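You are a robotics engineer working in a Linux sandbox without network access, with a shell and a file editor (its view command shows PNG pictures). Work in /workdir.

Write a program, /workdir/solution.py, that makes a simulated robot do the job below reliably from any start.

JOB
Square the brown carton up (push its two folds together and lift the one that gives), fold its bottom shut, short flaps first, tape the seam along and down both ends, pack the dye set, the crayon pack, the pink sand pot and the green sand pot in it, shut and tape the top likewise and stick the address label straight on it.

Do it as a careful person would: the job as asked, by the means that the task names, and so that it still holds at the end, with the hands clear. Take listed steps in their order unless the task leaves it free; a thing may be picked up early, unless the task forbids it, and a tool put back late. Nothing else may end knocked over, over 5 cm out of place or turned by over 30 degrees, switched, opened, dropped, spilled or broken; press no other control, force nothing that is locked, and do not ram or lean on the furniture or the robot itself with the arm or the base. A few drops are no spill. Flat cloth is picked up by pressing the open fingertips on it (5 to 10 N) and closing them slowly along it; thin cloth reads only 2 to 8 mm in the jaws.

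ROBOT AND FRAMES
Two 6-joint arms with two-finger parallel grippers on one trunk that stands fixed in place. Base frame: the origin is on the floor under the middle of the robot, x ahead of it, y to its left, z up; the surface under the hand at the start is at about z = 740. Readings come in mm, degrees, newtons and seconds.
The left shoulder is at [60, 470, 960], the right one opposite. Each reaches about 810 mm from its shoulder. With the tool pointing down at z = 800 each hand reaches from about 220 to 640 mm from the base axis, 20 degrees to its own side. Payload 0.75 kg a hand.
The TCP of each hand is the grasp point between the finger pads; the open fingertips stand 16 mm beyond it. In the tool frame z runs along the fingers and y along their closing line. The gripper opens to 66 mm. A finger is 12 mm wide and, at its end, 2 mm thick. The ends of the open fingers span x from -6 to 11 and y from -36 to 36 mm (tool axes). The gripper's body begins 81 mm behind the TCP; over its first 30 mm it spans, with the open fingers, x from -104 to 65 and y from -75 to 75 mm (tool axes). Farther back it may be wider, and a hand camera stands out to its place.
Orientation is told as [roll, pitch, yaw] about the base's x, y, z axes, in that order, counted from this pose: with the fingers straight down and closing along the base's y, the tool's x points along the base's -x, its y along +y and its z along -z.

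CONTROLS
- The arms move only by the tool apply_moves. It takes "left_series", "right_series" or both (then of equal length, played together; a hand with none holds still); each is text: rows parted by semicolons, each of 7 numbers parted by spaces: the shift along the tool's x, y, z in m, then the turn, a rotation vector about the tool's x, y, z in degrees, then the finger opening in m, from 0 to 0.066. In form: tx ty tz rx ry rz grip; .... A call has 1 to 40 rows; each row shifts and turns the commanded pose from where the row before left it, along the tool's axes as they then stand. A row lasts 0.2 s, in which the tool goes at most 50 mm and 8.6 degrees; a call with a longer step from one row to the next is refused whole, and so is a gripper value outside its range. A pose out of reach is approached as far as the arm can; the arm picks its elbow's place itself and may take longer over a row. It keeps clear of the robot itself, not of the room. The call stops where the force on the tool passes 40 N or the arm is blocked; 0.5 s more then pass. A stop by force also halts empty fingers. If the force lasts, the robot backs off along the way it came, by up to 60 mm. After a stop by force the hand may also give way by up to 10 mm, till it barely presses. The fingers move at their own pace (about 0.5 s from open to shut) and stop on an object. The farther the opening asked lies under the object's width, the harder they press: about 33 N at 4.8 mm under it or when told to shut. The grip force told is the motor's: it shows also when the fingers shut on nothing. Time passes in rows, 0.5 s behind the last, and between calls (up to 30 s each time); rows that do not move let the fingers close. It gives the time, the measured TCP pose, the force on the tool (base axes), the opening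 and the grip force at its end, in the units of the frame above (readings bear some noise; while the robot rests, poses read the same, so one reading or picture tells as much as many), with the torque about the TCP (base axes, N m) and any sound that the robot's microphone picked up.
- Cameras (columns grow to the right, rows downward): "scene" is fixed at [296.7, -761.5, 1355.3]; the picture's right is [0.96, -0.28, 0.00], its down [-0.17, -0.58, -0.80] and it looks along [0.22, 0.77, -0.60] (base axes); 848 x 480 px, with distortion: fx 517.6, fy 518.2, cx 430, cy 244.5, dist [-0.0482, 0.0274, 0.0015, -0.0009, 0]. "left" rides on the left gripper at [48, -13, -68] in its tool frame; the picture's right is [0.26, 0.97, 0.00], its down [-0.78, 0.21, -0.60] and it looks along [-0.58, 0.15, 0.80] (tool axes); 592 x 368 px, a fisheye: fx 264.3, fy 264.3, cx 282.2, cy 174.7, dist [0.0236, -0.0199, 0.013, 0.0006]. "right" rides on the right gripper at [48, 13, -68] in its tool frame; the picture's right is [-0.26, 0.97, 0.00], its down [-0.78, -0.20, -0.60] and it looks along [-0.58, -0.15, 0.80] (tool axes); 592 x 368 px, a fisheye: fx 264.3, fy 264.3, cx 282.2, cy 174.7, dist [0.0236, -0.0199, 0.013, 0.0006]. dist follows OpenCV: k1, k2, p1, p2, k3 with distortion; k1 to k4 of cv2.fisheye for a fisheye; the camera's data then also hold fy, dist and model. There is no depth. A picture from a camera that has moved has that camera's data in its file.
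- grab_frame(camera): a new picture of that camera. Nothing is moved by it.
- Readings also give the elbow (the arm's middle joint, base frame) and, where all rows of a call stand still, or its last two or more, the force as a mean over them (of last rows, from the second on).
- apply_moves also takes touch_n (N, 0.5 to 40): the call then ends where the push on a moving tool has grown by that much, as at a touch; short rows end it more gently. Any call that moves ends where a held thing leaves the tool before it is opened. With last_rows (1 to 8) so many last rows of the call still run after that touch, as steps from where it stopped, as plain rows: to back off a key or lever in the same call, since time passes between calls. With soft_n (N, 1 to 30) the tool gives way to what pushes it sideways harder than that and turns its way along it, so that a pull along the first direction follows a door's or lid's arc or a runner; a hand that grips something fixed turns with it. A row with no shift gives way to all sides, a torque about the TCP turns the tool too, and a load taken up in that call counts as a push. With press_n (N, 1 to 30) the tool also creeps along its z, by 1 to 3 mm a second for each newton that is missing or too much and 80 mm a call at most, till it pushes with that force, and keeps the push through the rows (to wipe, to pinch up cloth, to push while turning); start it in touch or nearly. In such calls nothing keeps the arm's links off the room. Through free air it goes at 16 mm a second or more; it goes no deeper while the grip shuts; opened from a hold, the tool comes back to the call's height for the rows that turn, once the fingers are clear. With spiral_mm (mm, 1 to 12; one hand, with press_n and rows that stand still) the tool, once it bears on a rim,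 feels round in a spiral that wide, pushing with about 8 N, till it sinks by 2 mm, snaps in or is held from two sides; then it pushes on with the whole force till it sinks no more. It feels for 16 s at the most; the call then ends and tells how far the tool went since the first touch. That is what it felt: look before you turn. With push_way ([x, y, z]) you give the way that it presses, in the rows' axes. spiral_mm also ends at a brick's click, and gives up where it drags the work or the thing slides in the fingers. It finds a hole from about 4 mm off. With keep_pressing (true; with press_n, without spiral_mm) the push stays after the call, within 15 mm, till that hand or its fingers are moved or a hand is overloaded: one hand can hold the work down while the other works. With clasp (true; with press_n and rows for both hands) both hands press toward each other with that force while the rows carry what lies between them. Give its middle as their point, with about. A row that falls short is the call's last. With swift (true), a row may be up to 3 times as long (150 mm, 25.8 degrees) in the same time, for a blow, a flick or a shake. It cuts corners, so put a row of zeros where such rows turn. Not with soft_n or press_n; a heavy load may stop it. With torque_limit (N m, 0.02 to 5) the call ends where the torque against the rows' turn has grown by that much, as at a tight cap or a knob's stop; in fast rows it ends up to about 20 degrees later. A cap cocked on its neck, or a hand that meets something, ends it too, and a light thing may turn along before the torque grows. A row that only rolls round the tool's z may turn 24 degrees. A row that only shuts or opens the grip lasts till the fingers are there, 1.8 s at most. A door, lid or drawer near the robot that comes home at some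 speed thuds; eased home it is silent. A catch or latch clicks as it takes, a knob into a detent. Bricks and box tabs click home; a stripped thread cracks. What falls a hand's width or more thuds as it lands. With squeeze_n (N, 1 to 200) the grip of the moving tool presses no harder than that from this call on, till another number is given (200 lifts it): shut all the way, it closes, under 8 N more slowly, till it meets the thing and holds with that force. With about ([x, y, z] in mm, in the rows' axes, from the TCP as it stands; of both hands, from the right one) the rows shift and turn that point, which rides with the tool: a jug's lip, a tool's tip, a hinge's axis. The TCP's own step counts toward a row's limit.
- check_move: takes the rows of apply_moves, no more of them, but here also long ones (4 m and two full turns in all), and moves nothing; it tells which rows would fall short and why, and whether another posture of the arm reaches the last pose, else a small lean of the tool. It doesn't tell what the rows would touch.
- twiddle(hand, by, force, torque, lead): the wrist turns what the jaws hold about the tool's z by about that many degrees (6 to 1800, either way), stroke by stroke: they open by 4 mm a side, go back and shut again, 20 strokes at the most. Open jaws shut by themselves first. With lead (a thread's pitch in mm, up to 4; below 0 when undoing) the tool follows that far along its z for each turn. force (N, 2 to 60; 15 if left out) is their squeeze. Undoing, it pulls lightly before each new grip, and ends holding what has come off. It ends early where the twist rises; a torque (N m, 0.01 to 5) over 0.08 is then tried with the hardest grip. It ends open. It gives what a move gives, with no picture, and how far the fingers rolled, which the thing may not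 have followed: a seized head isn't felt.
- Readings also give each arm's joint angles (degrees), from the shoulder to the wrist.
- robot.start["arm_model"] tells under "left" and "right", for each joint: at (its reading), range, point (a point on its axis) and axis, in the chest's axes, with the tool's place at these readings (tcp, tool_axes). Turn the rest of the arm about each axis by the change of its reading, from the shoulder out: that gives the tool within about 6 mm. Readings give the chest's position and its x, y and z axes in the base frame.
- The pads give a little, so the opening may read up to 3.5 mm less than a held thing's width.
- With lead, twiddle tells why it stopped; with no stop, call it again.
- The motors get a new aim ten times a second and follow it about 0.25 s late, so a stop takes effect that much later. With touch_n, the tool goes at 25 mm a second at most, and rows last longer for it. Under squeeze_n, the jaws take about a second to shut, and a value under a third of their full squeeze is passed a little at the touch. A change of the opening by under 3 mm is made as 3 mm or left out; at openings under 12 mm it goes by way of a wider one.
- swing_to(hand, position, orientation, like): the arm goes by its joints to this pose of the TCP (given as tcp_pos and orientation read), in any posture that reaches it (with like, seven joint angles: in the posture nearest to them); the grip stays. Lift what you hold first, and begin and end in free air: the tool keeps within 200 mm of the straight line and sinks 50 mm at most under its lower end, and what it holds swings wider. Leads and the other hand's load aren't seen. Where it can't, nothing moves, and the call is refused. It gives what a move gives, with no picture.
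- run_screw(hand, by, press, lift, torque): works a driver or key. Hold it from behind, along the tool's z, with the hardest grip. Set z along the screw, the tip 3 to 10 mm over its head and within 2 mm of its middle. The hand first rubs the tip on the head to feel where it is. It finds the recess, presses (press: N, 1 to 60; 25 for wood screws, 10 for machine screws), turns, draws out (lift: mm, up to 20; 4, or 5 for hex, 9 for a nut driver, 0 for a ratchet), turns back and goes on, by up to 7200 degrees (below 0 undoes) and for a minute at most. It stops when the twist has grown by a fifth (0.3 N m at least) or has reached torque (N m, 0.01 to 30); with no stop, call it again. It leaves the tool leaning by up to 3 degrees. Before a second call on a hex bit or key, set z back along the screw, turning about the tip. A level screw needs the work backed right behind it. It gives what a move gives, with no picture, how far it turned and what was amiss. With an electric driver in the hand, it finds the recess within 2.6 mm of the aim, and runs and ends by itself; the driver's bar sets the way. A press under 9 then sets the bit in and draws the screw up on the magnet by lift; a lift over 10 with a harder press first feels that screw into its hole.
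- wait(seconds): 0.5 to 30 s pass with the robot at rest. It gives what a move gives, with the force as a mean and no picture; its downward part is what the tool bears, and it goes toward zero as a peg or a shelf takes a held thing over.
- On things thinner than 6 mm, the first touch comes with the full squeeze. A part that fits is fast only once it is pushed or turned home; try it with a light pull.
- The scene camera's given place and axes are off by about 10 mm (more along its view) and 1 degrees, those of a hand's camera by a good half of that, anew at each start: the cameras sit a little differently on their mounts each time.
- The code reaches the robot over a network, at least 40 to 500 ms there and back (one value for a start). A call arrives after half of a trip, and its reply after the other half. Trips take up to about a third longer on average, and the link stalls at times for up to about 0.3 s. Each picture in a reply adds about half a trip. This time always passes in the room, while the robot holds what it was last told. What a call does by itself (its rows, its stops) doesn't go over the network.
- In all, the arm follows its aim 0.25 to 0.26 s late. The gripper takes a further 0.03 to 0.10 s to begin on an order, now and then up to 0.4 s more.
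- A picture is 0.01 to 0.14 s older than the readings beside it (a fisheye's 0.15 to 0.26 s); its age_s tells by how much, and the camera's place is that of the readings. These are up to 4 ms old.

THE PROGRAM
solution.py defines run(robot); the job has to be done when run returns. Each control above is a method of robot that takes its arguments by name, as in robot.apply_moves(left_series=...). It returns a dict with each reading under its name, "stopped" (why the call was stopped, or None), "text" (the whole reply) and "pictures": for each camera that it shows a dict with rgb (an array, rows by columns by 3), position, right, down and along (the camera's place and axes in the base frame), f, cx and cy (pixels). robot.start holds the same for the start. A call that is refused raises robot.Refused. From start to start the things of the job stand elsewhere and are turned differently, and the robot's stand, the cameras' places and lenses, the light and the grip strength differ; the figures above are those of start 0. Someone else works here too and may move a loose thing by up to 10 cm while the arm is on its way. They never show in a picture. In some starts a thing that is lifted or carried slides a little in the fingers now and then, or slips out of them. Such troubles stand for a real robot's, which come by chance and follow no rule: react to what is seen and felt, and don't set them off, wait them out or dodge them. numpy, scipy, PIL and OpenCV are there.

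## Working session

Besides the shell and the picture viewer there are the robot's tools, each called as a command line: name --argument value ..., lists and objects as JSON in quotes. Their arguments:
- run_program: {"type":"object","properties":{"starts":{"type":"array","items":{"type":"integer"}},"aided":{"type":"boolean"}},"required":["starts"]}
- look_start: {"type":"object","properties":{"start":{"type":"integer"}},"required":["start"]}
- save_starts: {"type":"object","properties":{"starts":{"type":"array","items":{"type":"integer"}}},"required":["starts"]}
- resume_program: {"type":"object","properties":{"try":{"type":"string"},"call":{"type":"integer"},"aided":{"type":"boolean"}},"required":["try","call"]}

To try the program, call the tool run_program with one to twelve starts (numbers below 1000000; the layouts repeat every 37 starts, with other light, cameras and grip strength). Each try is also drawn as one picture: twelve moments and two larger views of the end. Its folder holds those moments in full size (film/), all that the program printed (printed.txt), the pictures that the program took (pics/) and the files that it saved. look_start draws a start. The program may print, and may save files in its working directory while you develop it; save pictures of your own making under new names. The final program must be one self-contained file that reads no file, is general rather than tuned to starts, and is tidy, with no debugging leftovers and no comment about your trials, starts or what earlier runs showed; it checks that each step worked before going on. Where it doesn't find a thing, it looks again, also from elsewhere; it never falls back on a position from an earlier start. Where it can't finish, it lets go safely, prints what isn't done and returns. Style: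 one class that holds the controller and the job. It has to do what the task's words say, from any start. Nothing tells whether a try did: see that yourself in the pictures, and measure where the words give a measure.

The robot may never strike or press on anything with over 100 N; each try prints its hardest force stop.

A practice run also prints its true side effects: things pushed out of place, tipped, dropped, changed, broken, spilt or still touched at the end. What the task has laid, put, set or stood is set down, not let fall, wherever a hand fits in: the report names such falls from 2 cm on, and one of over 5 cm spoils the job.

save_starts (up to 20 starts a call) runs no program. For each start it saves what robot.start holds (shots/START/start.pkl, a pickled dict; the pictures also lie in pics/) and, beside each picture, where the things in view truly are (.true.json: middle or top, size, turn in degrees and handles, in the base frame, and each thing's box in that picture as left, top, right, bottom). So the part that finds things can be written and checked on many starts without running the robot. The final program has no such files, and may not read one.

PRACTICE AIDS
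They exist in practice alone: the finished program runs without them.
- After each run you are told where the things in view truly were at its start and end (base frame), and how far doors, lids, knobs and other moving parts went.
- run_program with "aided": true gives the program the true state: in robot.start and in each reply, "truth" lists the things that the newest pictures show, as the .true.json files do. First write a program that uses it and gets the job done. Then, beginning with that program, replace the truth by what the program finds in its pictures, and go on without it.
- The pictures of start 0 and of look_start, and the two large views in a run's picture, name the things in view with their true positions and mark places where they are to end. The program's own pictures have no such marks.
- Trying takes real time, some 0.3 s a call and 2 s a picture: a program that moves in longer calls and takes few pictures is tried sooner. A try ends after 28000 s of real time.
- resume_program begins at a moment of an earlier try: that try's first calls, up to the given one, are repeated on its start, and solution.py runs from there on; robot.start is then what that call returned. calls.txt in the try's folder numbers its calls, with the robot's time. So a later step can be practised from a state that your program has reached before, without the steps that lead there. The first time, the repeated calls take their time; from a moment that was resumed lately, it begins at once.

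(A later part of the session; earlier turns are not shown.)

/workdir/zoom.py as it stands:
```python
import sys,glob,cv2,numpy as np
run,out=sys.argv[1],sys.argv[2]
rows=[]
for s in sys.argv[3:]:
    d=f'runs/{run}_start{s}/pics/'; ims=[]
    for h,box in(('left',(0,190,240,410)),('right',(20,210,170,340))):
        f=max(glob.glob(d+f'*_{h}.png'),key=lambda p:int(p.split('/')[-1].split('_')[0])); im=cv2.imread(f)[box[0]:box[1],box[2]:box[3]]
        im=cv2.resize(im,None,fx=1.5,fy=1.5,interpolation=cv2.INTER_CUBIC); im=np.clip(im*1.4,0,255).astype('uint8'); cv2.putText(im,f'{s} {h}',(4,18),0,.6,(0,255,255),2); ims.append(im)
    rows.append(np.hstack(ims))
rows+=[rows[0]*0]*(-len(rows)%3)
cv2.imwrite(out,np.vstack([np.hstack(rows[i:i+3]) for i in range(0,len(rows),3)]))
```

run_program --starts '[481,484,487,490,493,496,499,502,505,508,511,514]'

```text
start 481: the program ran to its end; ended at 1291 s after 636 calls; force stops 0; side effects: none; picture: runs/112_start481/film.png
truly, at the start (base frame, mm): brown carton middle [464.0, -141.0, 742.0], turned -104.0 degrees; dye set middle [428.0, 112.0, 756.0], turned 67.0 degrees; brown carton inside top [423.0, -131.0, 818.0], turned -104.0 degrees; crayon pack middle [457.0, 285.0, 751.0], turned -161.0 degrees; sand pot middle [350.0, 237.0, 759.0], turned 131.0 degrees; sand pot middle [535.0, 89.0, 759.0], turned -62.0 degrees; address label middle [578.0, 244.0, 815.0], turned -103.0 degrees; brown carton left bottom flap middle [392.0, -87.0, 748.0], turned to 0.0 degrees (shut 90.0, open 0.0); brown carton front bottom flap middle [380.0, -121.0, 742.0], turned to 0.0 degrees (shut 90.0, open 0.0); brown carton left wall middle [472.0, -107.0, 748.0], turned to 2.0 degrees (shut 90.0,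 open 0.0); brown carton back bottom flap middle [344.0, -266.0, 751.0], turned to 0.0 degrees (shut 90.0, open 0.0); brown carton back wall middle [428.0, -287.0, 751.0], turned to 178.0 degrees (shut 90.0, open 0.0); brown carton left top flap middle [552.0, -127.0, 748.0], turned to 0.0 degrees (shut 90.0, open 0.0); brown carton front top flap middle [548.0, -162.0, 742.0], turned to 0.0 degrees (shut 90.0, open 0.0); brown carton back top flap middle [512.0, -307.0, 751.0], turned to 0.0 degrees (shut 90.0, open 0.0); label feeder middle [603.0, 237.0, 777.0], turned -103.0 degrees
truly, at the end (base frame, mm): brown carton middle [454.0, 7.0, 790.0], turned -80.0 degrees; dye set middle [361.0, -31.0, 762.0], turned 11.0 degrees; address label middle [350.0, -21.0, 840.0], turned -170.0 degrees; brown carton right top flap middle [391.0, -83.0, 831.0], turned to 94.0 degrees (shut 90.0, open 0.0); brown carton right wall middle [399.0, -120.0, 790.0], turned to 87.4 degrees (shut 90.0, open 0.0); brown carton left top flap middle [367.0, 63.0, 834.0], turned to 90.4 degrees (shut 90.0, open 0.0); brown carton left wall middle [358.0, 100.0, 790.0], turned to 87.4 degrees (shut 90.0, open 0.0); label feeder middle [603.0, 238.0, 777.0], turned -103.0 degrees; red tape gun middle [492.0, -544.0, 769.0], turned 11.0 degrees; brown carton back top flap middle [341.0, -20.0, 838.0], turned to 90.4 degrees (shut 90.0, open 0.0); brown carton right bottom flap middle [391.0, -83.0, 745.0], turned to 89.7 degrees (shut 90.0, open 0.0); brown carton front top flap middle [416.0, 0.0, 838.0], turned to 90.3 degrees (shut 90.0, open 0.0); brown carton back wall middle [304.0, -27.0, 790.0], turned to 92.6 degrees (shut 90.0, open 0.0)
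truly, parts that move: brown carton left bottom flap turns from 90 (shut) to 0 (open) degrees: 0 at the start, 0 to 153.3 on the way, 89.7 at the end; brown carton front bottom flap turns from 90 (shut) to 0 (open) degrees: 0 at the start, -1.5 to 90.4 on the way, 90 at the end; brown carton left wall turns from 90 (shut) to 0 (open) degrees: 2 at the start, 2 to 103.8 on the way, 87.4 at the end; brown carton back bottom flap turns from 90 (shut) to 0 (open) degrees: 0 at the start, -9.4 to 90.5 on the way, 90 at the end; brown carton back wall turns from 90 (shut) to 0 (open) degrees: 178 at the start, 76.2 to 178 on the way, 92.6 at the end; brown carton left top flap turns from 90 (shut) to 0 (open) degrees: 0 at the start, -2 to 147.4 on the way, 90.4 at the end; brown carton front top flap turns from 90 (shut) to 0 (open) degrees: 0 at the start, -0.1 to 90.4 on the way, 90.3 at the end; brown carton back top flap turns from 90 (shut) to 0 (open) degrees: 0 at the start, -3.1 to 90.4 on the way, 90.4 at the end
That didn't work: stopped in row 6 (right hand): the held thing left the tool; the commanded pose is now the measured one
That didn't work: the tape gun has slid in the fingers
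That didn't work: stopped in row 3 (right hand): the held thing left the tool; the commanded pose is now the measured one
The carton is packed, taped and labelled.

start 484: the program ran to its end; ended at 2161 s after 940 calls; force stops 0; side effects: none; picture: runs/112_start484/film.png
truly, at the start (base frame, mm): brown carton middle [444.0, -247.0, 742.0], turned -67.0 degrees; dye set middle [317.0, -10.0, 756.0], turned -91.0 degrees; brown carton inside top [406.0, -263.0, 818.0], turned -67.0 degrees; crayon pack middle [439.0, -27.0, 751.0], turned 150.0 degrees; sand pot middle [367.0, 145.0, 759.0], turned -46.0 degrees; sand pot middle [286.0, 94.0, 759.0], turned -68.0 degrees; address label middle [600.0, 49.0, 815.0], turned -67.0 degrees; brown carton left wall middle [431.0, -214.0, 748.0], turned to 2.0 degrees (shut 90.0, open 0.0); brown carton left bottom flap middle [355.0, -246.0, 748.0], turned to 0.0 degrees (shut 90.0, open 0.0); brown carton front bottom flap middle [365.0, -280.0, 742.0], turned to 0.0 degrees (shut 90.0, open 0.0); brown carton left top flap middle [507.0, -183.0, 748.0], turned to 0.0 degrees (shut 90.0, open 0.0); brown carton front top flap middle [524.0, -214.0, 742.0], turned to 0.0 degrees (shut 90.0, open 0.0); brown carton back wall middle [502.0, -385.0, 751.0], turned to 178.0 degrees (shut 90.0, open 0.0); brown carton back bottom flap middle [422.0, -418.0, 751.0], turned to 0.0 degrees (shut 90.0, open 0.0); brown carton back top flap middle [582.0, -352.0, 751.0], turned to 0.0 degrees (shut 90.0, open 0.0); label feeder middle [624.0, 59.0, 777.0], turned -67.0 degrees
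truly, at the end (base frame, mm): brown carton middle [455.0, -1.0, 790.0], turned -82.0 degrees; address label middle [347.0, -22.0, 840.0], turned 11.0 degrees; brown carton right top flap middle [388.0, -88.0, 832.0], turned to 93.7 degrees (shut 90.0, open 0.0); brown carton right wall middle [395.0, -125.0, 790.0], turned to 87.5 degrees (shut 90.0, open 0.0); brown carton left wall middle [363.0, 96.0, 790.0], turned to 87.5 degrees (shut 90.0, open 0.0); brown carton left top flap middle [370.0, 59.0, 834.0], turned to 90.0 degrees (shut 90.0, open 0.0); brown carton back top flap middle [341.0, -23.0, 838.0], turned to 90.3 degrees (shut 90.0, open 0.0); brown carton front top flap middle [417.0, -6.0, 838.0], turned to 90.3 degrees (shut 90.0, open 0.0); brown carton back wall middle [303.0, -29.0, 790.0], turned to 92.5 degrees (shut 90.0, open 0.0); red tape gun middle [445.0, -646.0, 769.0], turned 12.0 degrees; label feeder middle [624.0, 59.0, 777.0], turned -67.0 degrees; leaflet middle [804.0, -365.0, 873.0], turned -85.0 degrees
truly, parts that move: brown carton left wall turns from 90 (shut) to 0 (open) degrees: 2 at the start, 2 to 105.2 on the way, 87.5 at the end; brown carton left bottom flap turns from 90 (shut) to 0 (open) degrees: 0 at the start, 0 to 143.5 on the way, 89.7 at the end; brown carton front bottom flap turns from 90 (shut) to 0 (open) degrees: 0 at the start, -1.5 to 90.3 on the way, 90 at the end; brown carton left top flap turns from 90 (shut) to 0 (open) degrees: 0 at the start, -1.4 to 147.5 on the way, 90 at the end; brown carton front top flap turns from 90 (shut) to 0 (open) degrees: 0 at the start, -0.3 to 90.4 on the way, 90.3 at the end; brown carton back wall turns from 90 (shut) to 0 (open) degrees: 178 at the start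, 74.8 to 178 on the way, 92.5 at the end; brown carton back bottom flap turns from 90 (shut) to 0 (open) degrees: 0 at the start, -8.4 to 90.4 on the way, 90 at the end; brown carton back top flap turns from 90 (shut) to 0 (open) degrees: 0 at the start, -2.2 to 90.4 on the way, 90.3 at the end
That didn't work: the tape has a gap
That didn't work: stopped in row 9 (right hand): the held thing left the tool; the commanded pose is now the measured one
That didn't work: stopped in row 9 (right hand): the held thing left the tool; the commanded pose is now the measured one
That didn't work: stopped in row 6 (right hand): the held thing left the tool; the commanded pose is now the measured one
That didn't work: stopped in row 29 (right hand): the held thing left the tool; the commanded pose is now the measured one
That didn't work: stopped in row 3 (right hand): the held thing left the tool; the commanded pose is now the measured one
The carton is packed, taped and labelled.

start 487: the program ran to its end; ended at 1186 s after 568 calls; force stops 0; side effects: none; picture: runs/112_start487/film.png
truly, at the start (base frame, mm): brown carton middle [478.0, -139.0, 742.0], turned -80.0 degrees; dye set middle [471.0, 307.0, 756.0], turned 132.0 degrees; brown carton inside top [437.0, -146.0, 818.0], turned -80.0 degrees; crayon pack middle [353.0, 101.0, 751.0], turned 8.0 degrees; sand pot middle [354.0, 189.0, 759.0], turned -13.0 degrees; sand pot middle [494.0, 72.0, 759.0], turned -82.0 degrees; address label middle [642.0, 158.0, 815.0], turned -104.0 degrees; brown carton left bottom flap middle [391.0, -118.0, 748.0], turned to 0.0 degrees (shut 90.0, open 0.0); brown carton front bottom flap middle [393.0, -154.0, 742.0], turned to 0.0 degrees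 (shut 90.0, open 0.0); brown carton left wall middle [472.0, -104.0, 748.0], turned to 2.0 degrees (shut 90.0, open 0.0); brown carton back bottom flap middle [419.0, -301.0, 751.0], turned to 0.0 degrees (shut 90.0, open 0.0); brown carton back wall middle [504.0, -286.0, 751.0], turned to 178.0 degrees (shut 90.0, open 0.0); brown carton left top flap middle [553.0, -90.0, 748.0], turned to 0.0 degrees (shut 90.0, open 0.0); brown carton front top flap middle [563.0, -124.0, 742.0], turned to 0.0 degrees (shut 90.0, open 0.0); brown carton back top flap middle [589.0, -271.0, 751.0], turned to 0.0 degrees (shut 90.0, open 0.0); red tape gun middle [494.0, -546.0, 769.0], turned 10.0 degrees
truly, at the end (base frame, mm): brown carton middle [452.0, 7.0, 790.0], turned -79.0 degrees; address label middle [345.0, -23.0, 840.0], turned -167.0 degrees; brown carton right top flap middle [389.0, -84.0, 832.0], turned to 93.8 degrees (shut 90.0, open 0.0); brown carton right wall middle [398.0, -121.0, 790.0], turned to 87.5 degrees (shut 90.0, open 0.0); brown carton left top flap middle [364.0, 62.0, 834.0], turned to 90.6 degrees (shut 90.0, open 0.0); brown carton left wall middle [355.0, 99.0, 790.0], turned to 87.5 degrees (shut 90.0, open 0.0); red tape gun middle [499.0, -548.0, 769.0], turned 9.0 degrees; brown carton back top flap middle [340.0, -21.0, 838.0], turned to 90.4 degrees (shut 90.0, open 0.0); brown carton right bottom flap middle [389.0, -83.0, 745.0], turned to 89.7 degrees (shut 90.0, open 0.0); brown carton front top flap middle [414.0, 0.0, 838.0], turned to 90.3 degrees (shut 90.0, open 0.0); brown carton back wall middle [302.0, -29.0, 790.0], turned to 92.5 degrees (shut 90.0, open 0.0); label feeder middle [667.0, 152.0, 777.0], turned -104.0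 degrees
truly, parts that move: brown carton left bottom flap turns from 90 (shut) to 0 (open) degrees: 0 at the start, 0 to 153.1 on the way, 89.7 at the end; brown carton front bottom flap turns from 90 (shut) to 0 (open) degrees: 0 at the start, -1.4 to 90.4 on the way, 90 at the end; brown carton left wall turns from 90 (shut) to 0 (open) degrees: 2 at the start, 2 to 103.3 on the way, 87.5 at the end; brown carton back bottom flap turns from 90 (shut) to 0 (open) degrees: 0 at the start, -11.7 to 90.5 on the way, 90 at the end; brown carton back wall turns from 90 (shut) to 0 (open) degrees: 178 at the start, 76.7 to 178 on the way, 92.5 at the end; brown carton left top flap turns from 90 (shut) to 0 (open) degrees: 0 at the start, -1.4 to 147.4 on the way, 90.6 at the end; brown carton front top flap turns from 90 (shut) to 0 (open) degrees: 0 at the start, 0 to 90.4 on the way, 90.3 at the end; brown carton back top flap turns from 90 (shut) to 0 (open) degrees: 0 at the start, -1.4 to 90.4 on the way, 90.4 at the end
The carton is packed, taped and labelled.

start 490: the program ran to its end; ended at 1442 s after 683 calls; force stops 0; side effects: none; picture: runs/112_start490/film.png
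truly, at the start (base frame, mm): brown carton middle [437.0, -64.0, 742.0], turned -93.0 degrees; dye set middle [321.0, 134.0, 756.0], turned 102.0 degrees; brown carton inside top [395.0, -62.0, 818.0], turned -93.0 degrees; crayon pack middle [460.0, 193.0, 751.0], turned 107.0 degrees; sand pot middle [335.0, 304.0, 759.0], turned -78.0 degrees; sand pot middle [422.0, 339.0, 759.0], turned -13.0 degrees; address label middle [611.0, 151.0, 815.0], turned -103.0 degrees; brown carton left bottom flap middle [356.0, -25.0, 748.0], turned to 0.0 degrees (shut 90.0, open 0.0); brown carton front bottom flap middle [351.0, -60.0, 742.0], turned to 0.0 degrees (shut 90.0, open 0.0); brown carton left wall middle [439.0, -29.0, 748.0], turned to 2.0 degrees (shut 90.0, open 0.0); brown carton back bottom flap middle [343.0, -210.0, 751.0], turned to 0.0 degrees (shut 90.0, open 0.0); label feeder middle [637.0, 145.0, 777.0], turned -103.0 degrees; brown carton right bottom flap middle [345.0, -245.0, 744.0], turned to -0.0 degrees (shut 90.0, open 0.0); brown carton back wall middle [429.0, -214.0, 751.0], turned to 178.0 degrees (shut 90.0, open 0.0); brown carton left top flap middle [521.0, -33.0, 748.0], turned to 0.0 degrees (shut 90.0, open 0.0); brown carton front top flap middle [523.0, -69.0, 742.0], turned to 0.0 degrees (shut 90.0, open 0.0)
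truly, at the end (base frame, mm): brown carton middle [450.0, 8.0, 790.0], turned -81.0 degrees; address label middle [343.0, -18.0, 840.0], turned -171.0 degrees; red tape gun middle [440.0, -496.0, 769.0], turned 10.0 degrees; brown carton right wall middle [393.0, -118.0, 790.0], turned to 87.5 degrees (shut 90.0, open 0.0); brown carton right top flap middle [386.0, -81.0, 831.0], turned to 94.2 degrees (shut 90.0, open 0.0); brown carton left wall middle [357.0, 103.0, 790.0], turned to 87.5 degrees (shut 90.0, open 0.0); brown carton left top flap middle [365.0, 65.0, 834.0], turned to 90.8 degrees (shut 90.0, open 0.0); brown carton back top flap middle [338.0, -17.0, 838.0], turned to 90.4 degrees (shut 90.0, open 0.0); brown carton right bottom flap middle [386.0, -81.0, 745.0], turned to 89.7 degrees (shut 90.0, open 0.0); brown carton front top flap middle [413.0, 2.0, 838.0], turned to 90.3 degrees (shut 90.0, open 0.0); brown carton back wall middle [300.0, -23.0, 790.0], turned to 92.5 degrees (shut 90.0, open 0.0); label feeder middle [636.0, 145.0, 777.0], turned -103.0 degrees; brown carton back bottom flap middle [338.0, -17.0, 742.0], turned to 90.0 degrees (shut 90.0, open 0.0)
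truly, parts that move: brown carton left bottom flap turns from 90 (shut) to 0 (open) degrees: 0 at the start, 0 to 150.3 on the way, 89.7 at the end; brown carton front bottom flap turns from 90 (shut) to 0 (open) degrees: 0 at the start, -1.5 to 90.4 on the way, 90 at the end; brown carton left wall turns from 90 (shut) to 0 (open) degrees: 2 at the start, 2 to 103.3 on the way, 87.5 at the end; brown carton back bottom flap turns from 90 (shut) to 0 (open) degrees: 0 at the start, -11.1 to 90.4 on the way, 90 at the end; brown carton right bottom flap turns from 90 (shut) to 0 (open) degrees: -0 at the start, -0 to 155.5 on the way, 89.7 at the end; brown carton back wall turns from 90 (shut) to 0 (open) degrees: 178 at the start, 76.7 to 178 on the way, 92.5 at the end; brown carton left top flap turns from 90 (shut) to 0 (open) degrees: 0 at the start, -2.7 to 147.4 on the way, 90.8 at the end; brown carton front top flap turns from 90 (shut) to 0 (open) degrees: 0 at the start, -0.4 to 90.4 on the way, 90.3 at the end
That didn't work: stopped in row 9 (right hand): the held thing left the tool; the commanded pose is now the measured one
That didn't work: stopped in row 7 (right hand): the held thing left the tool; the commanded pose is now the measured one
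The carton is packed, taped and labelled.

start 493: the program ran to its end; ended at 1498 s after 695 calls; force stops 0; side effects: none; picture: runs/112_start493/film.png
truly, at the start (base frame, mm): brown carton middle [385.0, -191.0, 742.0], turned -84.0 degrees; dye set middle [240.0, 12.0, 756.0], turned -170.0 degrees; brown carton inside top [343.0, -195.0, 818.0], turned -84.0 degrees; crayon pack middle [598.0, -34.0, 751.0], turned 175.0 degrees; sand pot middle [388.0, 21.0, 759.0], turned -91.0 degrees; sand pot middle [307.0, 101.0, 759.0], turned 125.0 degrees; address label middle [548.0, 116.0, 815.0], turned -108.0 degrees; brown carton back wall middle [401.0, -340.0, 751.0], turned to 178.0 degrees (shut 90.0, open 0.0); brown carton back top flap middle [487.0, -331.0, 751.0], turned to 0.0 degrees (shut 90.0, open 0.0); brown carton right wall middle [404.0, -375.0, 744.0], turned to 2.0 degrees (shut 90.0, open 0.0); brown carton back bottom flap middle [315.0, -349.0, 751.0], turned to 0.0 degrees (shut 90.0, open 0.0); brown carton right top flap middle [486.0, -366.0, 744.0], turned to -0.0 degrees (shut 90.0, open 0.0); brown carton right bottom flap middle [322.0, -383.0, 744.0], turned to -0.0 degrees (shut 90.0, open 0.0); brown carton left wall middle [381.0, -156.0, 748.0], turned to 2.0 degrees (shut 90.0, open 0.0); brown carton front top flap middle [471.0, -182.0, 742.0], turned to 0.0 degrees (shut 90.0, open 0.0); brown carton front bottom flap middle [299.0, -200.0, 742.0], turned to 0.0 degrees (shut 90.0, open 0.0)
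truly, at the end (base frame, mm): brown carton middle [453.0, -21.0, 790.0], turned -80.0 degrees; address label middle [351.0, -46.0, 840.0], turned -168.0 degrees; brown carton right top flap middle [390.0, -110.0, 831.0], turned to 94.2 degrees (shut 90.0, open 0.0); brown carton right wall middle [398.0, -148.0, 790.0], turned to 87.5 degrees (shut 90.0, open 0.0); brown carton back top flap middle [341.0, -48.0, 838.0], turned to 90.3 degrees (shut 90.0, open 0.0); brown carton left wall middle [358.0, 72.0, 790.0], turned to 87.5 degrees (shut 90.0, open 0.0); brown carton right bottom flap middle [390.0, -110.0, 745.0], turned to 89.7 degrees (shut 90.0, open 0.0); brown carton left top flap middle [367.0, 35.0, 831.0], turned to 94.1 degrees (shut 90.0, open 0.0); brown carton front top flap middle [416.0, -27.0, 838.0], turned to 90.4 degrees (shut 90.0, open 0.0); red tape gun middle [388.0, -597.0, 769.0], turned 8.0 degrees; label feeder middle [572.0, 108.0, 777.0], turned -108.0 degrees; brown carton back wall middle [303.0, -54.0, 790.0], turned to 92.5 degrees (shut 90.0, open 0.0); leaflet middle [746.0, -335.0, 873.0], turned -71.0 degrees
truly, parts that move: brown carton back wall turns from 90 (shut) to 0 (open) degrees: 178 at the start, 77 to 178 on the way, 92.5 at the end; brown carton back top flap turns from 90 (shut) to 0 (open) degrees: 0 at the start, -1.5 to 90.4 on the way, 90.3 at the end; brown carton right wall turns from 90 (shut) to 0 (open) degrees: 2 at the start, 2 to 103 on the way, 87.5 at the end; brown carton back bottom flap turns from 90 (shut) to 0 (open) degrees: 0 at the start, -10.3 to 90.4 on the way, 90 at the end; brown carton right top flap turns from 90 (shut) to 0 (open) degrees: -0 at the start, -0.1 to 155.8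 on the way, 94.2 at the end; brown carton right bottom flap turns from 90 (shut) to 0 (open) degrees: -0 at the start, -0.1 to 155 on the way, 89.7 at the end; brown carton left wall turns from 90 (shut) to 0 (open) degrees: 2 at the start, 2 to 103 on the way, 87.5 at the end; brown carton front top flap turns from 90 (shut) to 0 (open) degrees: 0 at the start, -0.9 to 90.4 on the way, 90.4 at the end
That didn't work: the crayon pack sits badly in the fingers
That didn't work: the crayon pack sits badly in the fingers
That didn't work: the fold doesn't give
That didn't work: the fold doesn't give
The carton is packed, taped and labelled.

start 496: the program ran to its end; ended at 1313 s after 580 calls; force stops 0; side effects: none; picture: runs/112_start496/film.png
truly, at the start (base frame, mm): brown carton middle [460.0, -25.0, 742.0], turned -90.0 degrees; dye set middle [365.0, 175.0, 756.0], turned -86.0 degrees; brown carton inside top [418.0, -25.0, 818.0], turned -90.0 degrees; crayon pack middle [475.0, 206.0, 751.0], turned 64.0 degrees; sand pot middle [401.0, 333.0, 759.0], turned -64.0 degrees; sand pot middle [492.0, 332.0, 759.0], turned 77.0 degrees; address label middle [605.0, 240.0, 815.0], turned -90.0 degrees; brown carton front bottom flap middle [374.0, -25.0, 742.0], turned to 0.0 degrees (shut 90.0, open 0.0); brown carton left bottom flap middle [378.0, 10.0, 748.0], turned to 0.0 degrees (shut 90.0, open 0.0); brown carton back bottom flap middle [374.0, -175.0, 751.0], turned to 0.0 degrees (shut 90.0, open 0.0); label feeder middle [631.0, 240.0, 777.0], turned -90.0 degrees; brown carton right bottom flap middle [378.0, -210.0, 744.0], turned to -0.0 degrees (shut 90.0, open 0.0); brown carton left wall middle [460.0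, 10.0, 748.0], turned to 2.0 degrees (shut 90.0, open 0.0); brown carton back wall middle [460.0, -175.0, 751.0], turned to 178.0 degrees (shut 90.0, open 0.0); brown carton right wall middle [460.0, -210.0, 744.0], turned to 2.0 degrees (shut 90.0, open 0.0); brown carton left top flap middle [542.0, 10.0, 748.0], turned to 0.0 degrees (shut 90.0, open 0.0)
truly, at the end (base frame, mm): brown carton middle [457.0, 11.0, 790.0], turned -78.0 degrees; address label middle [357.0, -14.0, 840.0], turned -167.0 degrees; red tape gun middle [489.0, -446.0, 769.0], turned 10.0 degrees; brown carton right top flap middle [397.0, -81.0, 832.0], turned to 93.7 degrees (shut 90.0, open 0.0); brown carton right wall middle [407.0, -118.0, 790.0], turned to 87.5 degrees (shut 90.0, open 0.0); brown carton left top flap middle [369.0, 64.0, 834.0], turned to 90.0 degrees (shut 90.0, open 0.0); brown carton left wall middle [359.0, 101.0, 790.0], turned to 87.5 degrees (shut 90.0, open 0.0); label feeder middle [631.0, 240.0, 777.0], turned -90.0 degrees; brown carton back top flap middle [346.0, -20.0, 838.0], turned to 90.3 degrees (shut 90.0, open 0.0); brown carton right bottom flap middle [397.0, -81.0, 745.0], turned to 89.7 degrees (shut 90.0, open 0.0); brown carton front top flap middle [420.0, 3.0, 838.0], turned to 90.3 degrees (shut 90.0, open 0.0); brown carton back wall middle [309.0, -28.0, 790.0], turned to 92.5 degrees (shut 90.0, open 0.0)
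truly, parts that move: brown carton front bottom flap turns from 90 (shut) to 0 (open) degrees: 0 at the start, -1.5 to 90.4 on the way, 90 at the end; brown carton left bottom flap turns from 90 (shut) to 0 (open) degrees: 0 at the start, 0 to 144.9 on the way, 89.7 at the end; brown carton back bottom flap turns from 90 (shut) to 0 (open) degrees: 0 at the start, -8.6 to 90.4 on the way, 90 at the end; brown carton right bottom flap turns from 90 (shut) to 0 (open) degrees: -0 at the start, -0 to 154.9 on the way, 89.7 at the end; brown carton left wall turns from 90 (shut) to 0 (open) degrees: 2 at the start, 2 to 102.6 on the way, 87.5 at the end; brown carton back wall turns from 90 (shut) to 0 (open) degrees: 178 at the start, 77.4 to 178 on the way, 92.5 at the end; brown carton right wall turns from 90 (shut) to 0 (open) degrees: 2 at the start, 2 to 102.6 on the way, 87.5 at the end; brown carton left top flap turns from 90 (shut) to 0 (open) degrees: 0 at the start, -1.1 to 147.5 on the way, 90 at the end
The carton is packed, taped and labelled.

start 499: the program ran to its end; ended at 1311 s after 598 calls; force stops 0; side effects: none; picture: runs/112_start499/film.png
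truly, at the start (base frame, mm): brown carton middle [378.0, -259.0, 742.0], turned -97.0 degrees; dye set middle [447.0, 175.0, 756.0], turned 88.0 degrees; brown carton inside top [336.0, -254.0, 818.0], turned -97.0 degrees; crayon pack middle [346.0, 68.0, 751.0], turned -93.0 degrees; sand pot middle [337.0, 220.0, 759.0], turned -46.0 degrees; sand pot middle [471.0, -51.0, 759.0], turned 84.0 degrees; address label middle [544.0, 111.0, 815.0], turned -77.0 degrees; brown carton front top flap middle [463.0, -270.0, 742.0], turned to 0.0 degrees (shut 90.0, open 0.0); brown carton back top flap middle [444.0, -419.0, 751.0], turned to 0.0 degrees (shut 90.0, open 0.0); brown carton left top flap middle [464.0, -235.0, 748.0], turned to 0.0 degrees (shut 90.0, open 0.0); brown carton back wall middle [359.0, -408.0, 751.0], turned to 178.0 degrees (shut 90.0, open 0.0); brown carton left wall middle [382.0, -224.0, 748.0], turned to 2.0 degrees (shut 90.0, open 0.0); brown carton right wall middle [354.0, -443.0, 744.0], turned to 2.0 degrees (shut 90.0, open 0.0); brown carton front bottom flap middle [292.0, -248.0, 742.0], turned to 0.0 degrees (shut 90.0, open 0.0); brown carton back bottom flap middle [273.0, -397.0, 751.0], turned to 0.0 degrees (shut 90.0, open 0.0); brown carton left bottom flap middle [300.0, -214.0, 748.0], turned to 0.0 degrees (shut 90.0, open 0.0)
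truly, at the end (base frame, mm): brown carton middle [438.0, -17.0, 790.0], turned -78.0 degrees; address label middle [331.0, -47.0, 840.0], turned -167.0 degrees; brown carton right top flap middle [377.0, -109.0, 832.0], turned to 93.5 degrees (shut 90.0, open 0.0); brown carton right wall middle [386.0, -146.0, 790.0], turned to 87.5 degrees (shut 90.0, open 0.0); brown carton back top flap middle [326.0, -47.0, 838.0], turned to 90.3 degrees (shut 90.0, open 0.0); brown carton left wall middle [341.0, 74.0, 790.0], turned to 87.5 degrees (shut 90.0, open 0.0); brown carton left top flap middle [350.0, 37.0, 834.0], turned to 90.0 degrees (shut 90.0, open 0.0); brown carton right bottom flap middle [377.0, -108.0, 745.0], turned to 89.7 degrees (shut 90.0, open 0.0); red tape gun middle [388.0, -595.0, 769.0], turned 10.0 degrees; brown carton front top flap middle [401.0, -25.0, 838.0], turned to 90.3 degrees (shut 90.0, open 0.0); label feeder middle [569.0, 117.0, 777.0], turned -77.0 degrees; brown carton back wall middle [289.0, -55.0, 790.0], turned to 92.5 degrees (shut 90.0, open 0.0); leaflet middle [779.0, -280.0, 873.0], turned -82.0 degrees
truly, parts that move: brown carton front top flap turns from 90 (shut) to 0 (open) degrees: 0 at the start, -0.2 to 90.4 on the way, 90.3 at the end; brown carton back top flap turns from 90 (shut) to 0 (open) degrees: 0 at the start, -1.3 to 90.4 on the way, 90.3 at the end; brown carton left top flap turns from 90 (shut) to 0 (open) degrees: 0 at the start, -2.1 to 147.5 on the way, 90 at the end; brown carton back wall turns from 90 (shut) to 0 (open) degrees: 178 at the start, 76.1 to 178 on the way, 92.5 at the end; brown carton left wall turns from 90 (shut) to 0 (open) degrees: 2 at the start, 2 to 103.9 on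 the way, 87.5 at the end; brown carton right wall turns from 90 (shut) to 0 (open) degrees: 2 at the start, 2 to 103.9 on the way, 87.5 at the end; brown carton front bottom flap turns from 90 (shut) to 0 (open) degrees: 0 at the start, -1.5 to 90.4 on the way, 90 at the end; brown carton back bottom flap turns from 90 (shut) to 0 (open) degrees: 0 at the start, -13.2 to 90.4 on the way, 90 at the end
The carton is packed, taped and labelled.

start 502: the program ran to its end; ended at 1828 s after 753 calls; force stops 0; side effects: none; picture: runs/112_start502/film.png
truly, at the start (base frame, mm): brown carton middle [517.0, -209.0, 742.0], turned -85.0 degrees; dye set middle [365.0, -55.0, 756.0], turned -81.0 degrees; brown carton inside top [475.0, -213.0, 818.0], turned -85.0 degrees; crayon pack middle [513.0, 53.0, 751.0], turned -37.0 degrees; sand pot middle [325.0, 76.0, 759.0], turned 178.0 degrees; sand pot middle [406.0, 101.0, 759.0], turned 51.0 degrees; address label middle [634.0, 127.0, 815.0], turned -88.0 degrees; brown carton back bottom flap middle [444.0, -366.0, 751.0], turned to 0.0 degrees (shut 90.0, open 0.0); brown carton front bottom flap middle [431.0, -217.0, 742.0], turned to 0.0 degrees (shut 90.0, open 0.0); brown carton left bottom flap middle [432.0, -182.0, 748.0], turned to 0.0 degrees (shut 90.0, open 0.0); brown carton right bottom flap middle [451.0, -401.0, 744.0], turned to -0.0 degrees (shut 90.0, open 0.0); brown carton back wall middle [530.0, -359.0, 751.0], turned to 178.0 degrees (shut 90.0, open 0.0); brown carton left wall middle [514.0, -174.0, 748.0], turned to 2.0 degrees (shut 90.0, open 0.0); brown carton right wall middle [534.0, -394.0, 744.0], turned to 2.0 degrees (shut 90.0, open 0.0);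 brown carton back top flap middle [616.0, -351.0, 751.0], turned to 0.0 degrees (shut 90.0, open 0.0); brown carton front top flap middle [603.0, -202.0, 742.0], turned to 0.0 degrees (shut 90.0, open 0.0)
truly, at the end (base frame, mm): brown carton middle [447.0, 19.0, 790.0], turned -78.0 degrees; address label middle [341.0, -14.0, 840.0], turned -168.0 degrees; brown carton right wall middle [396.0, -110.0, 790.0], turned to 87.4 degrees (shut 90.0, open 0.0); brown carton right top flap middle [386.0, -73.0, 832.0], turned to 93.9 degrees (shut 90.0, open 0.0); brown carton left top flap middle [359.0, 72.0, 834.0], turned to 90.8 degrees (shut 90.0, open 0.0); brown carton left wall middle [349.0, 109.0, 790.0], turned to 87.4 degrees (shut 90.0, open 0.0); brown carton back top flap middle [335.0, -11.0, 838.0], turned to 90.4 degrees (shut 90.0, open 0.0); brown carton right bottom flap middle [386.0, -73.0, 745.0], turned to 89.7 degrees (shut 90.0, open 0.0); brown carton front top flap middle [410.0, 11.0, 838.0], turned to 90.3 degrees (shut 90.0, open 0.0); red tape gun middle [490.0, -592.0, 769.0], turned 12.0 degrees; brown carton back wall middle [298.0, -19.0, 790.0], turned to 92.6 degrees (shut 90.0, open 0.0); label feeder middle [660.0, 128.0, 777.0], turned -88.0 degrees
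truly, parts that move: brown carton back bottom flap turns from 90 (shut) to 0 (open) degrees: 0 at the start, -8 to 90.4 on the way, 90 at the end; brown carton front bottom flap turns from 90 (shut) to 0 (open) degrees: 0 at the start, -1 to 90.4 on the way, 90 at the end; brown carton left bottom flap turns from 90 (shut) to 0 (open) degrees: 0 at the start, 0 to 148 on the way, 89.7 at the end; brown carton right bottom flap turns from 90 (shut) to 0 (open) degrees: -0 at the start, -0 to 155.5 on the way, 89.7 at the end; brown carton back wall turns from 90 (shut) to 0 (open) degrees: 178 at the start, 76.5 to 178 on the way, 92.6 at the end; brown carton left wall turns from 90 (shut) to 0 (open) degrees: 2 at the start, 2 to 103.5 on the way, 87.4 at the end; brown carton right wall turns from 90 (shut) to 0 (open) degrees: 2 at the start, 2 to 103.5 on the way, 87.4 at the end; brown carton back top flap turns from 90 (shut) to 0 (open) degrees: 0 at the start, -3.4 to 90.4 on the way, 90.4 at the end
That didn't work: the tape has a gap
That didn't work: stopped in row 6 (right hand): the held thing left the tool; the commanded pose is now the measured one
That didn't work: the tape gun has slid in the fingers
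That didn't work: stopped in row 7 (left hand): the held thing left the tool; the commanded pose is now the measured one
That didn't work: stopped in row 6 (right hand): the held thing left the tool; the commanded pose is now the measured one
The carton is packed, taped and labelled.

start 505: the program ran to its end; ended at 1247 s after 599 calls; force stops 0; side effects: none; picture: runs/112_start505/film.png
truly, at the start (base frame, mm): brown carton middle [367.0, -237.0, 742.0], turned -97.0 degrees; dye set middle [299.0, -10.0, 756.0], turned 91.0 degrees; brown carton inside top [325.0, -232.0, 818.0], turned -97.0 degrees; crayon pack middle [414.0, -35.0, 751.0], turned 3.0 degrees; sand pot middle [377.0, 95.0, 759.0], turned 100.0 degrees; sand pot middle [446.0, 233.0, 759.0], turned -96.0 degrees; address label middle [522.0, 92.0, 815.0], turned -77.0 degrees; brown carton back wall middle [348.0, -386.0, 751.0], turned to 178.0 degrees (shut 90.0, open 0.0); brown carton back top flap middle [434.0, -396.0, 751.0], turned to 0.0 degrees (shut 90.0, open 0.0); brown carton front top flap middle [453.0, -248.0, 742.0], turned to 0.0 degrees (shut 90.0, open 0.0); brown carton left wall middle [371.0, -202.0, 748.0], turned to 2.0 degrees (shut 90.0, open 0.0); brown carton left top flap middle [453.0, -212.0, 748.0], turned to 0.0 degrees (shut 90.0, open 0.0); brown carton right wall middle [344.0, -421.0, 744.0], turned to 2.0 degrees (shut 90.0, open 0.0); brown carton right top flap middle [426.0, -431.0, 744.0], turned to -0.0 degrees (shut 90.0, open 0.0); brown carton back bottom flap middle [263.0, -375.0, 751.0], turned to 0.0 degrees (shut 90.0, open 0.0); brown carton front bottom flap middle [281.0, -226.0, 742.0], turned to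 0.0 degrees (shut 90.0, open 0.0)
truly, at the end (base frame, mm): brown carton middle [428.0, -40.0, 790.0], turned -82.0 degrees; address label middle [325.0, -54.0, 840.0], turned -171.0 degrees; brown carton right top flap middle [361.0, -127.0, 832.0], turned to 94.0 degrees (shut 90.0, open 0.0); brown carton right wall middle [368.0, -164.0, 790.0], turned to 87.4 degrees (shut 90.0, open 0.0); brown carton back top flap middle [315.0, -62.0, 838.0], turned to 90.4 degrees (shut 90.0, open 0.0); brown carton front top flap middle [391.0, -45.0, 838.0], turned to 90.3 degrees (shut 90.0, open 0.0); red tape gun middle [393.0, -596.0, 769.0], turned 8.0 degrees; brown carton left wall middle [337.0, 57.0, 790.0], turned to 87.4 degrees (shut 90.0, open 0.0); leaflet middle [712.0, -372.0, 873.0], turned -95.0 degrees; brown carton left top flap middle [344.0, 20.0, 834.0], turned to 90.4 degrees (shut 90.0, open 0.0); label feeder middle [547.0, 97.0, 777.0], turned -77.0 degrees; brown carton back wall middle [277.0, -67.0, 790.0], turned to 92.6 degrees (shut 90.0, open 0.0)
truly, parts that move: brown carton back wall turns from 90 (shut) to 0 (open) degrees: 178 at the start, 76.5 to 178 on the way, 92.6 at the end; brown carton back top flap turns from 90 (shut) to 0 (open) degrees: 0 at the start, -0.9 to 90.4 on the way, 90.4 at the end; brown carton front top flap turns from 90 (shut) to 0 (open) degrees: 0 at the start, -0.2 to 90.3 on the way, 90.3 at the end; brown carton left wall turns from 90 (shut) to 0 (open) degrees: 2 at the start, 2 to 103.5 on the way, 87.4 at the end; brown carton left top flap turns from 90 (shut) to 0 (open) degrees: 0 at the start, -2.1 to 147.4 on the way, 90.4 at the end; brown carton right wall turns from 90 (shut) to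 0 (open) degrees: 2 at the start, 2 to 103.5 on the way, 87.4 at the end; brown carton right top flap turns from 90 (shut) to 0 (open) degrees: -0 at the start, -0 to 155.6 on the way, 94 at the end; brown carton back bottom flap turns from 90 (shut) to 0 (open) degrees: 0 at the start, -11.3 to 90.4 on the way, 90 at the end
The carton is packed, taped and labelled.

start 508: the program ran to its end; ended at 1216 s after 573 calls; force stops 0; side effects: none; picture: runs/112_start508/film.png
truly, at the start (base frame, mm): brown carton middle [436.0, -184.0, 742.0], turned -88.0 degrees; dye set middle [353.0, 74.0, 756.0], turned 29.0 degrees; brown carton inside top [394.0, -185.0, 818.0], turned -88.0 degrees; crayon pack middle [363.0, 199.0, 751.0], turned -49.0 degrees; sand pot middle [424.0, 305.0, 759.0], turned -76.0 degrees; sand pot middle [501.0, 123.0, 759.0], turned 64.0 degrees; address label middle [609.0, 137.0, 815.0], turned -113.0 degrees; brown carton left bottom flap middle [352.0, -151.0, 748.0], turned to 0.0 degrees (shut 90.0, open 0.0); brown carton front bottom flap middle [350.0, -186.0, 742.0], turned to 0.0 degrees (shut 90.0, open 0.0); brown carton left wall middle [435.0, -149.0, 748.0], turned to 2.0 degrees (shut 90.0, open 0.0); brown carton back bottom flap middle [354.0, -336.0, 751.0], turned to 0.0 degrees (shut 90.0, open 0.0); brown carton left top flap middle [517.0, -146.0, 748.0], turned to 0.0 degrees (shut 90.0, open 0.0); brown carton back wall middle [440.0, -334.0, 751.0], turned to 178.0 degrees (shut 90.0, open 0.0); brown carton front top flap middle [522.0, -181.0, 742.0], turned to 0.0 degrees (shut 90.0, open 0.0); brown carton right bottom flap middle [359.0, -371.0, 744.0], turned to -0.0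 degrees (shut 90.0, open 0.0); brown carton right wall middle [441.0, -369.0, 744.0], turned to 2.0 degrees (shut 90.0, open 0.0)
truly, at the end (base frame, mm): brown carton middle [453.0, 7.0, 790.0], turned -80.0 degrees; address label middle [349.0, -26.0, 840.0], turned -170.0 degrees; brown carton right wall middle [398.0, -120.0, 790.0], turned to 87.4 degrees (shut 90.0, open 0.0); brown carton right top flap middle [390.0, -82.0, 832.0], turned to 93.8 degrees (shut 90.0, open 0.0); brown carton left top flap middle [366.0, 63.0, 834.0], turned to 90.8 degrees (shut 90.0, open 0.0); brown carton left wall middle [358.0, 101.0, 790.0], turned to 87.4 degrees (shut 90.0, open 0.0); red tape gun middle [445.0, -546.0, 769.0], turned 10.0 degrees; brown carton back top flap middle [341.0, -20.0, 838.0], turned to 90.4 degrees (shut 90.0, open 0.0); brown carton right bottom flap middle [390.0, -82.0, 745.0], turned to 89.7 degrees (shut 90.0, open 0.0); brown carton front top flap middle [415.0, 1.0, 838.0], turned to 90.3 degrees (shut 90.0, open 0.0); label feeder middle [633.0, 127.0, 777.0], turned -113.0 degrees; brown carton back wall middle [303.0, -26.0, 790.0], turned to 92.6 degrees (shut 90.0, open 0.0)
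truly, parts that move: brown carton left bottom flap turns from 90 (shut) to 0 (open) degrees: 0 at the start, 0 to 152.4 on the way, 89.7 at the end; brown carton front bottom flap turns from 90 (shut) to 0 (open) degrees: 0 at the start, -1.5 to 90.4 on the way, 90 at the end; brown carton left wall turns from 90 (shut) to 0 (open) degrees: 2 at the start, 2 to 103.8 on the way, 87.4 at the end; brown carton back bottom flap turns from 90 (shut) to 0 (open) degrees: 0 at the start, -9.7 to 90.5 on the way, 90 at the end; brown carton left top flap turns from 90 (shut) to 0 (open) degrees: 0 at the start, -1.4 to 147.4 on the way, 90.8 at the end; brown carton back wall turns from 90 (shut) to 0 (open) degrees: 178 at the start, 76.2 to 178 on the way, 92.6 at the end; brown carton front top flap turns from 90 (shut) to 0 (open) degrees: 0 at the start, 0 to 90.4 on the way, 90.3 at the end; brown carton right bottom flap turns from 90 (shut) to 0 (open) degrees: -0 at the start, -0 to 155.3 on the way, 89.7 at the end
The carton is packed, taped and labelled.

start 511: the program ran to its end; ended at 1316 s after 638 calls; force stops 0; side effects: none; picture: runs/112_start511/film.png
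truly, at the start (base frame, mm): brown carton middle [467.0, -233.0, 742.0], turned -85.0 degrees; dye set middle [444.0, -40.0, 756.0], turned -82.0 degrees; brown carton inside top [425.0, -237.0, 818.0], turned -85.0 degrees; crayon pack middle [434.0, 71.0, 751.0], turned 177.0 degrees; sand pot middle [529.0, 16.0, 759.0], turned 175.0 degrees; sand pot middle [408.0, 233.0, 759.0], turned 178.0 degrees; address label middle [616.0, 40.0, 815.0], turned -91.0 degrees; brown carton left bottom flap middle [381.0, -206.0, 748.0], turned to 0.0 degrees (shut 90.0, open 0.0); brown carton front bottom flap middle [381.0, -241.0, 742.0], turned to 0.0 degrees (shut 90.0, open 0.0); brown carton left wall middle [463.0, -198.0, 748.0], turned to 2.0 degrees (shut 90.0, open 0.0); brown carton back bottom flap middle [394.0, -390.0, 751.0], turned to 0.0 degrees (shut 90.0, open 0.0); brown carton back wall middle [480.0, -382.0, 751.0], turned to 178.0 degrees (shut 90.0, open 0.0); brown carton left top flap middle [545.0, -190.0, 748.0], turned to 0.0 degrees (shut 90.0, open 0.0); folded batik t-shirt middle [442.0, 805.0, 771.0], turned -89.0 degrees; brown carton front top flap middle [553.0, -225.0, 742.0], turned to 0.0 degrees (shut 90.0, open 0.0); brown carton back top flap middle [566.0, -374.0, 751.0], turned to 0.0 degrees (shut 90.0, open 0.0)
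truly, at the end (base frame, mm): brown carton middle [455.0, 6.0, 790.0], turned -80.0 degrees; address label middle [351.0, -11.0, 840.0], turned -169.0 degrees; brown carton right wall middle [400.0, -121.0, 790.0], turned to 87.4 degrees (shut 90.0, open 0.0); brown carton right top flap middle [392.0, -83.0, 832.0], turned to 92.6 degrees (shut 90.0, open 0.0); brown carton left top flap middle [369.0, 62.0, 834.0], turned to 90.4 degrees (shut 90.0, open 0.0); brown carton left wall middle [361.0, 100.0, 790.0], turned to 87.4 degrees (shut 90.0, open 0.0); brown carton back top flap middle [343.0, -20.0, 838.0], turned to 90.4 degrees (shut 90.0, open 0.0); brown carton right bottom flap middle [392.0, -83.0, 745.0], turned to 89.7 degrees (shut 90.0, open 0.0); brown carton front top flap middle [418.0, -1.0, 838.0], turned to 90.3 degrees (shut 90.0, open 0.0); brown carton back wall middle [305.0, -27.0, 790.0], turned to 92.6 degrees (shut 90.0, open 0.0); red tape gun middle [493.0, -643.0, 769.0], turned 11.0 degrees
truly, parts that move: brown carton left bottom flap turns from 90 (shut) to 0 (open) degrees: 0 at the start, 0 to 156.9 on the way, 89.7 at the end; brown carton front bottom flap turns from 90 (shut) to 0 (open) degrees: 0 at the start, -1 to 90.5 on the way, 90 at the end; brown carton left wall turns from 90 (shut) to 0 (open) degrees: 2 at the start, 2 to 103.5 on the way, 87.4 at the end; brown carton back bottom flap turns from 90 (shut) to 0 (open) degrees: 0 at the start, -11.8 to 90.5 on the way, 90 at the end; brown carton back wall turns from 90 (shut) to 0 (open) degrees: 178 at the start, 76.5 to 178 on the way, 92.6 at the end; brown carton left top flap turns from 90 (shut) to 0 (open) degrees: 0 at the start, -1.4 to 147.4 on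 the way, 90.4 at the end; brown carton front top flap turns from 90 (shut) to 0 (open) degrees: 0 at the start, -0.1 to 90.3 on the way, 90.3 at the end; brown carton back top flap turns from 90 (shut) to 0 (open) degrees: 0 at the start, -2.8 to 90.4 on the way, 90.4 at the end
That didn't work: the pink sand pot sits badly in the fingers
The carton is packed, taped and labelled.

start 514: the program ran to its end; ended at 1463 s after 636 calls; force stops 0; side effects: none; picture: runs/112_start514/film.png
truly, at the start (base frame, mm): brown carton middle [499.0, -232.0, 742.0], turned -55.0 degrees; dye set middle [408.0, 227.0, 756.0], turned -45.0 degrees; brown carton inside top [464.0, -256.0, 818.0], turned -55.0 degrees; crayon pack middle [326.0, 100.0, 751.0], turned 170.0 degrees; sand pot middle [399.0, -10.0, 759.0], turned -175.0 degrees; sand pot middle [479.0, 62.0, 759.0], turned 98.0 degrees; address label middle [599.0, -11.0, 815.0], turned -61.0 degrees; brown carton left bottom flap middle [411.0, -250.0, 748.0], turned to 0.0 degrees (shut 90.0, open 0.0); brown carton front bottom flap middle [428.0, -281.0, 742.0], turned to 0.0 degrees (shut 90.0, open 0.0); brown carton left wall middle [478.0, -203.0, 748.0], turned to 2.0 degrees (shut 90.0, open 0.0); brown carton left top flap middle [546.0, -156.0, 748.0], turned to 0.0 degrees (shut 90.0, open 0.0); brown carton front top flap middle [569.0, -182.0, 742.0], turned to 0.0 degrees (shut 90.0, open 0.0); brown carton back bottom flap middle [513.0, -404.0, 751.0], turned to 0.0 degrees (shut 90.0, open 0.0); brown carton back wall middle [584.0, -355.0, 751.0], turned to 178.0 degrees (shut 90.0, open 0.0); brown carton right bottom flap middle [536.0, -431.0, 744.0],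 turned to -0.0 degrees (shut 90.0, open 0.0); brown carton right wall middle [604.0, -384.0, 744.0], turned to 2.0 degrees (shut 90.0, open 0.0)
truly, at the end (base frame, mm): brown carton middle [436.0, 8.0, 790.0], turned -78.0 degrees; address label middle [328.0, -14.0, 840.0], turned 11.0 degrees; brown carton right top flap middle [376.0, -84.0, 832.0], turned to 93.6 degrees (shut 90.0, open 0.0); brown carton right wall middle [385.0, -121.0, 790.0], turned to 87.5 degrees (shut 90.0, open 0.0); brown carton left top flap middle [348.0, 61.0, 834.0], turned to 90.0 degrees (shut 90.0, open 0.0); brown carton left wall middle [338.0, 98.0, 790.0], turned to 87.5 degrees (shut 90.0, open 0.0); brown carton back top flap middle [325.0, -23.0, 838.0], turned to 90.3 degrees (shut 90.0, open 0.0); brown carton right bottom flap middle [376.0, -84.0, 745.0], turned to 89.7 degrees (shut 90.0, open 0.0); brown carton front top flap middle [399.0, 0.0, 838.0], turned to 90.3 degrees (shut 90.0, open 0.0); brown carton back wall middle [287.0, -31.0, 790.0], turned to 92.5 degrees (shut 90.0, open 0.0); red tape gun middle [441.0, -649.0, 769.0], turned 9.0 degrees
truly, parts that move: brown carton left bottom flap turns from 90 (shut) to 0 (open) degrees: 0 at the start, 0 to 150.5 on the way, 89.7 at the end; brown carton front bottom flap turns from 90 (shut) to 0 (open) degrees: 0 at the start, -1.5 to 90.4 on the way, 90 at the end; brown carton left wall turns from 90 (shut) to 0 (open) degrees: 2 at the start, 2 to 104.6 on the way, 87.5 at the end; brown carton left top flap turns from 90 (shut) to 0 (open) degrees: 0 at the start, -1.2 to 147.5 on the way, 90 at the end; brown carton front top flap turns from 90 (shut) to 0 (open) degrees: 0 at the start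, -0.4 to 90.4 on the way, 90.3 at the end; brown carton back bottom flap turns from 90 (shut) to 0 (open) degrees: 0 at the start, -11.5 to 90.4 on the way, 90 at the end; brown carton back wall turns from 90 (shut) to 0 (open) degrees: 178 at the start, 75.4 to 178 on the way, 92.5 at the end; brown carton right bottom flap turns from 90 (shut) to 0 (open) degrees: -0 at the start, -0.1 to 155 on the way, 89.7 at the end
That didn't work: stopped in row 2 (left hand): the held thing left the tool; the commanded pose is now the measured one
That didn't work: stopped in row 3 (right hand): the held thing left the tool; the commanded pose is now the measured one
The carton is packed, taped and labelled.
```

```bash
cd /workdir && export OMP_NUM_THREADS=1; S="481 484 487 490 493 496 499 502 505 508 511 514"; python3 zoom.py 112 v/z1.png $S; cat > bot.py <<'E'
"""the pictures of the taped bottom before the turn, and of the goods in the open carton"""
import sys,glob,cv2,numpy as np
run=sys.argv[1]; B=[]; I=[]
num=lambda f:int(f.split('/')[-1].split('_')[0])
for s in sys.argv[2:]:
    F=sorted(glob.glob(f'runs/{run}_start{s}/pics/*.png'),key=num); H=''.join(f.split('_')[-1][0] for f in F)
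    print(s,H[20:])
E
python3 bot.py 112 $S
```

```text
481 llllllllrlrlrlrlrlrrrrrrlrrllrrlrrrrlrlrlrrllrlrlrlllllllllrlrrllrlrlrrllrrlrllr
484 llllllllllrlrlrlrlrlrlrlrrllrlrlrrllrlrrlrrrrrrrrlrrlrrrrrrrrlrrrrrrlrrllrlrlrlllllllllrlrrrrrrrrrrlrrllrlrlrrrrrrlrrllrrlrrlllr
487 llllllrlrlrlrlrlrlrrllrlrlrrllrlrlrlllllllllrlrlrrllrlrlrrllrrlrllr
490 llllllrlrlrlrlrlrrllrlrlrrllrlrlrlllllllllrlrlrrllrlrlrrlrrrrrrrrrrrlrrrrrrlrrllrrlrllr
493 lllllrrrrrrrrrrrrrrllllrlrlrlrlrlrlrlrlrrllrlrlrrllrlrlrlllllllllrlrlrrllrlrlrrllrrlrllr
496 lllllllrlrlrlrlrlrrllrlrlrrllrlrlrlllllllllrlrlrlrrllrlrlrrllrrlrllr
499 llllllllrlrlrlrlrlrlrrllrlrlrrllrlrlrlllllllllrlrlrrllrlrlrrllrrlrlrrlr
502 llllllllrlrlrlrlrlrlrrllrlrlrrllrlrrrrrrlrrllrrllrlrlrllllllllllrlllllrlrrrrrrlrrllrlrlrrllrrlrllr
505 llllllrlrlrlrlrlrlrrllrlrlrrllrlrlrlllllllllrlrlrlrrllrlrlrrllrrlrlrrlr
508 llllllrlrlrlrlrlrlrrllrlrlrrllrlrlrlllllllllrlrlrrllrlrlrrllrrlrllr
511 lllllllllllllrlrlrlrlrlrlrrllrlrlrrrllrlrlrlllllllllrlrlrlrrllrlrlrrllrrlrlrrlr
514 llllllllllllllrlrlrlrlrlrlrrllrlrlrrllrlrlrlllllllllrlrlrrllrlrlrrllrrlrrlrlrrlr
```

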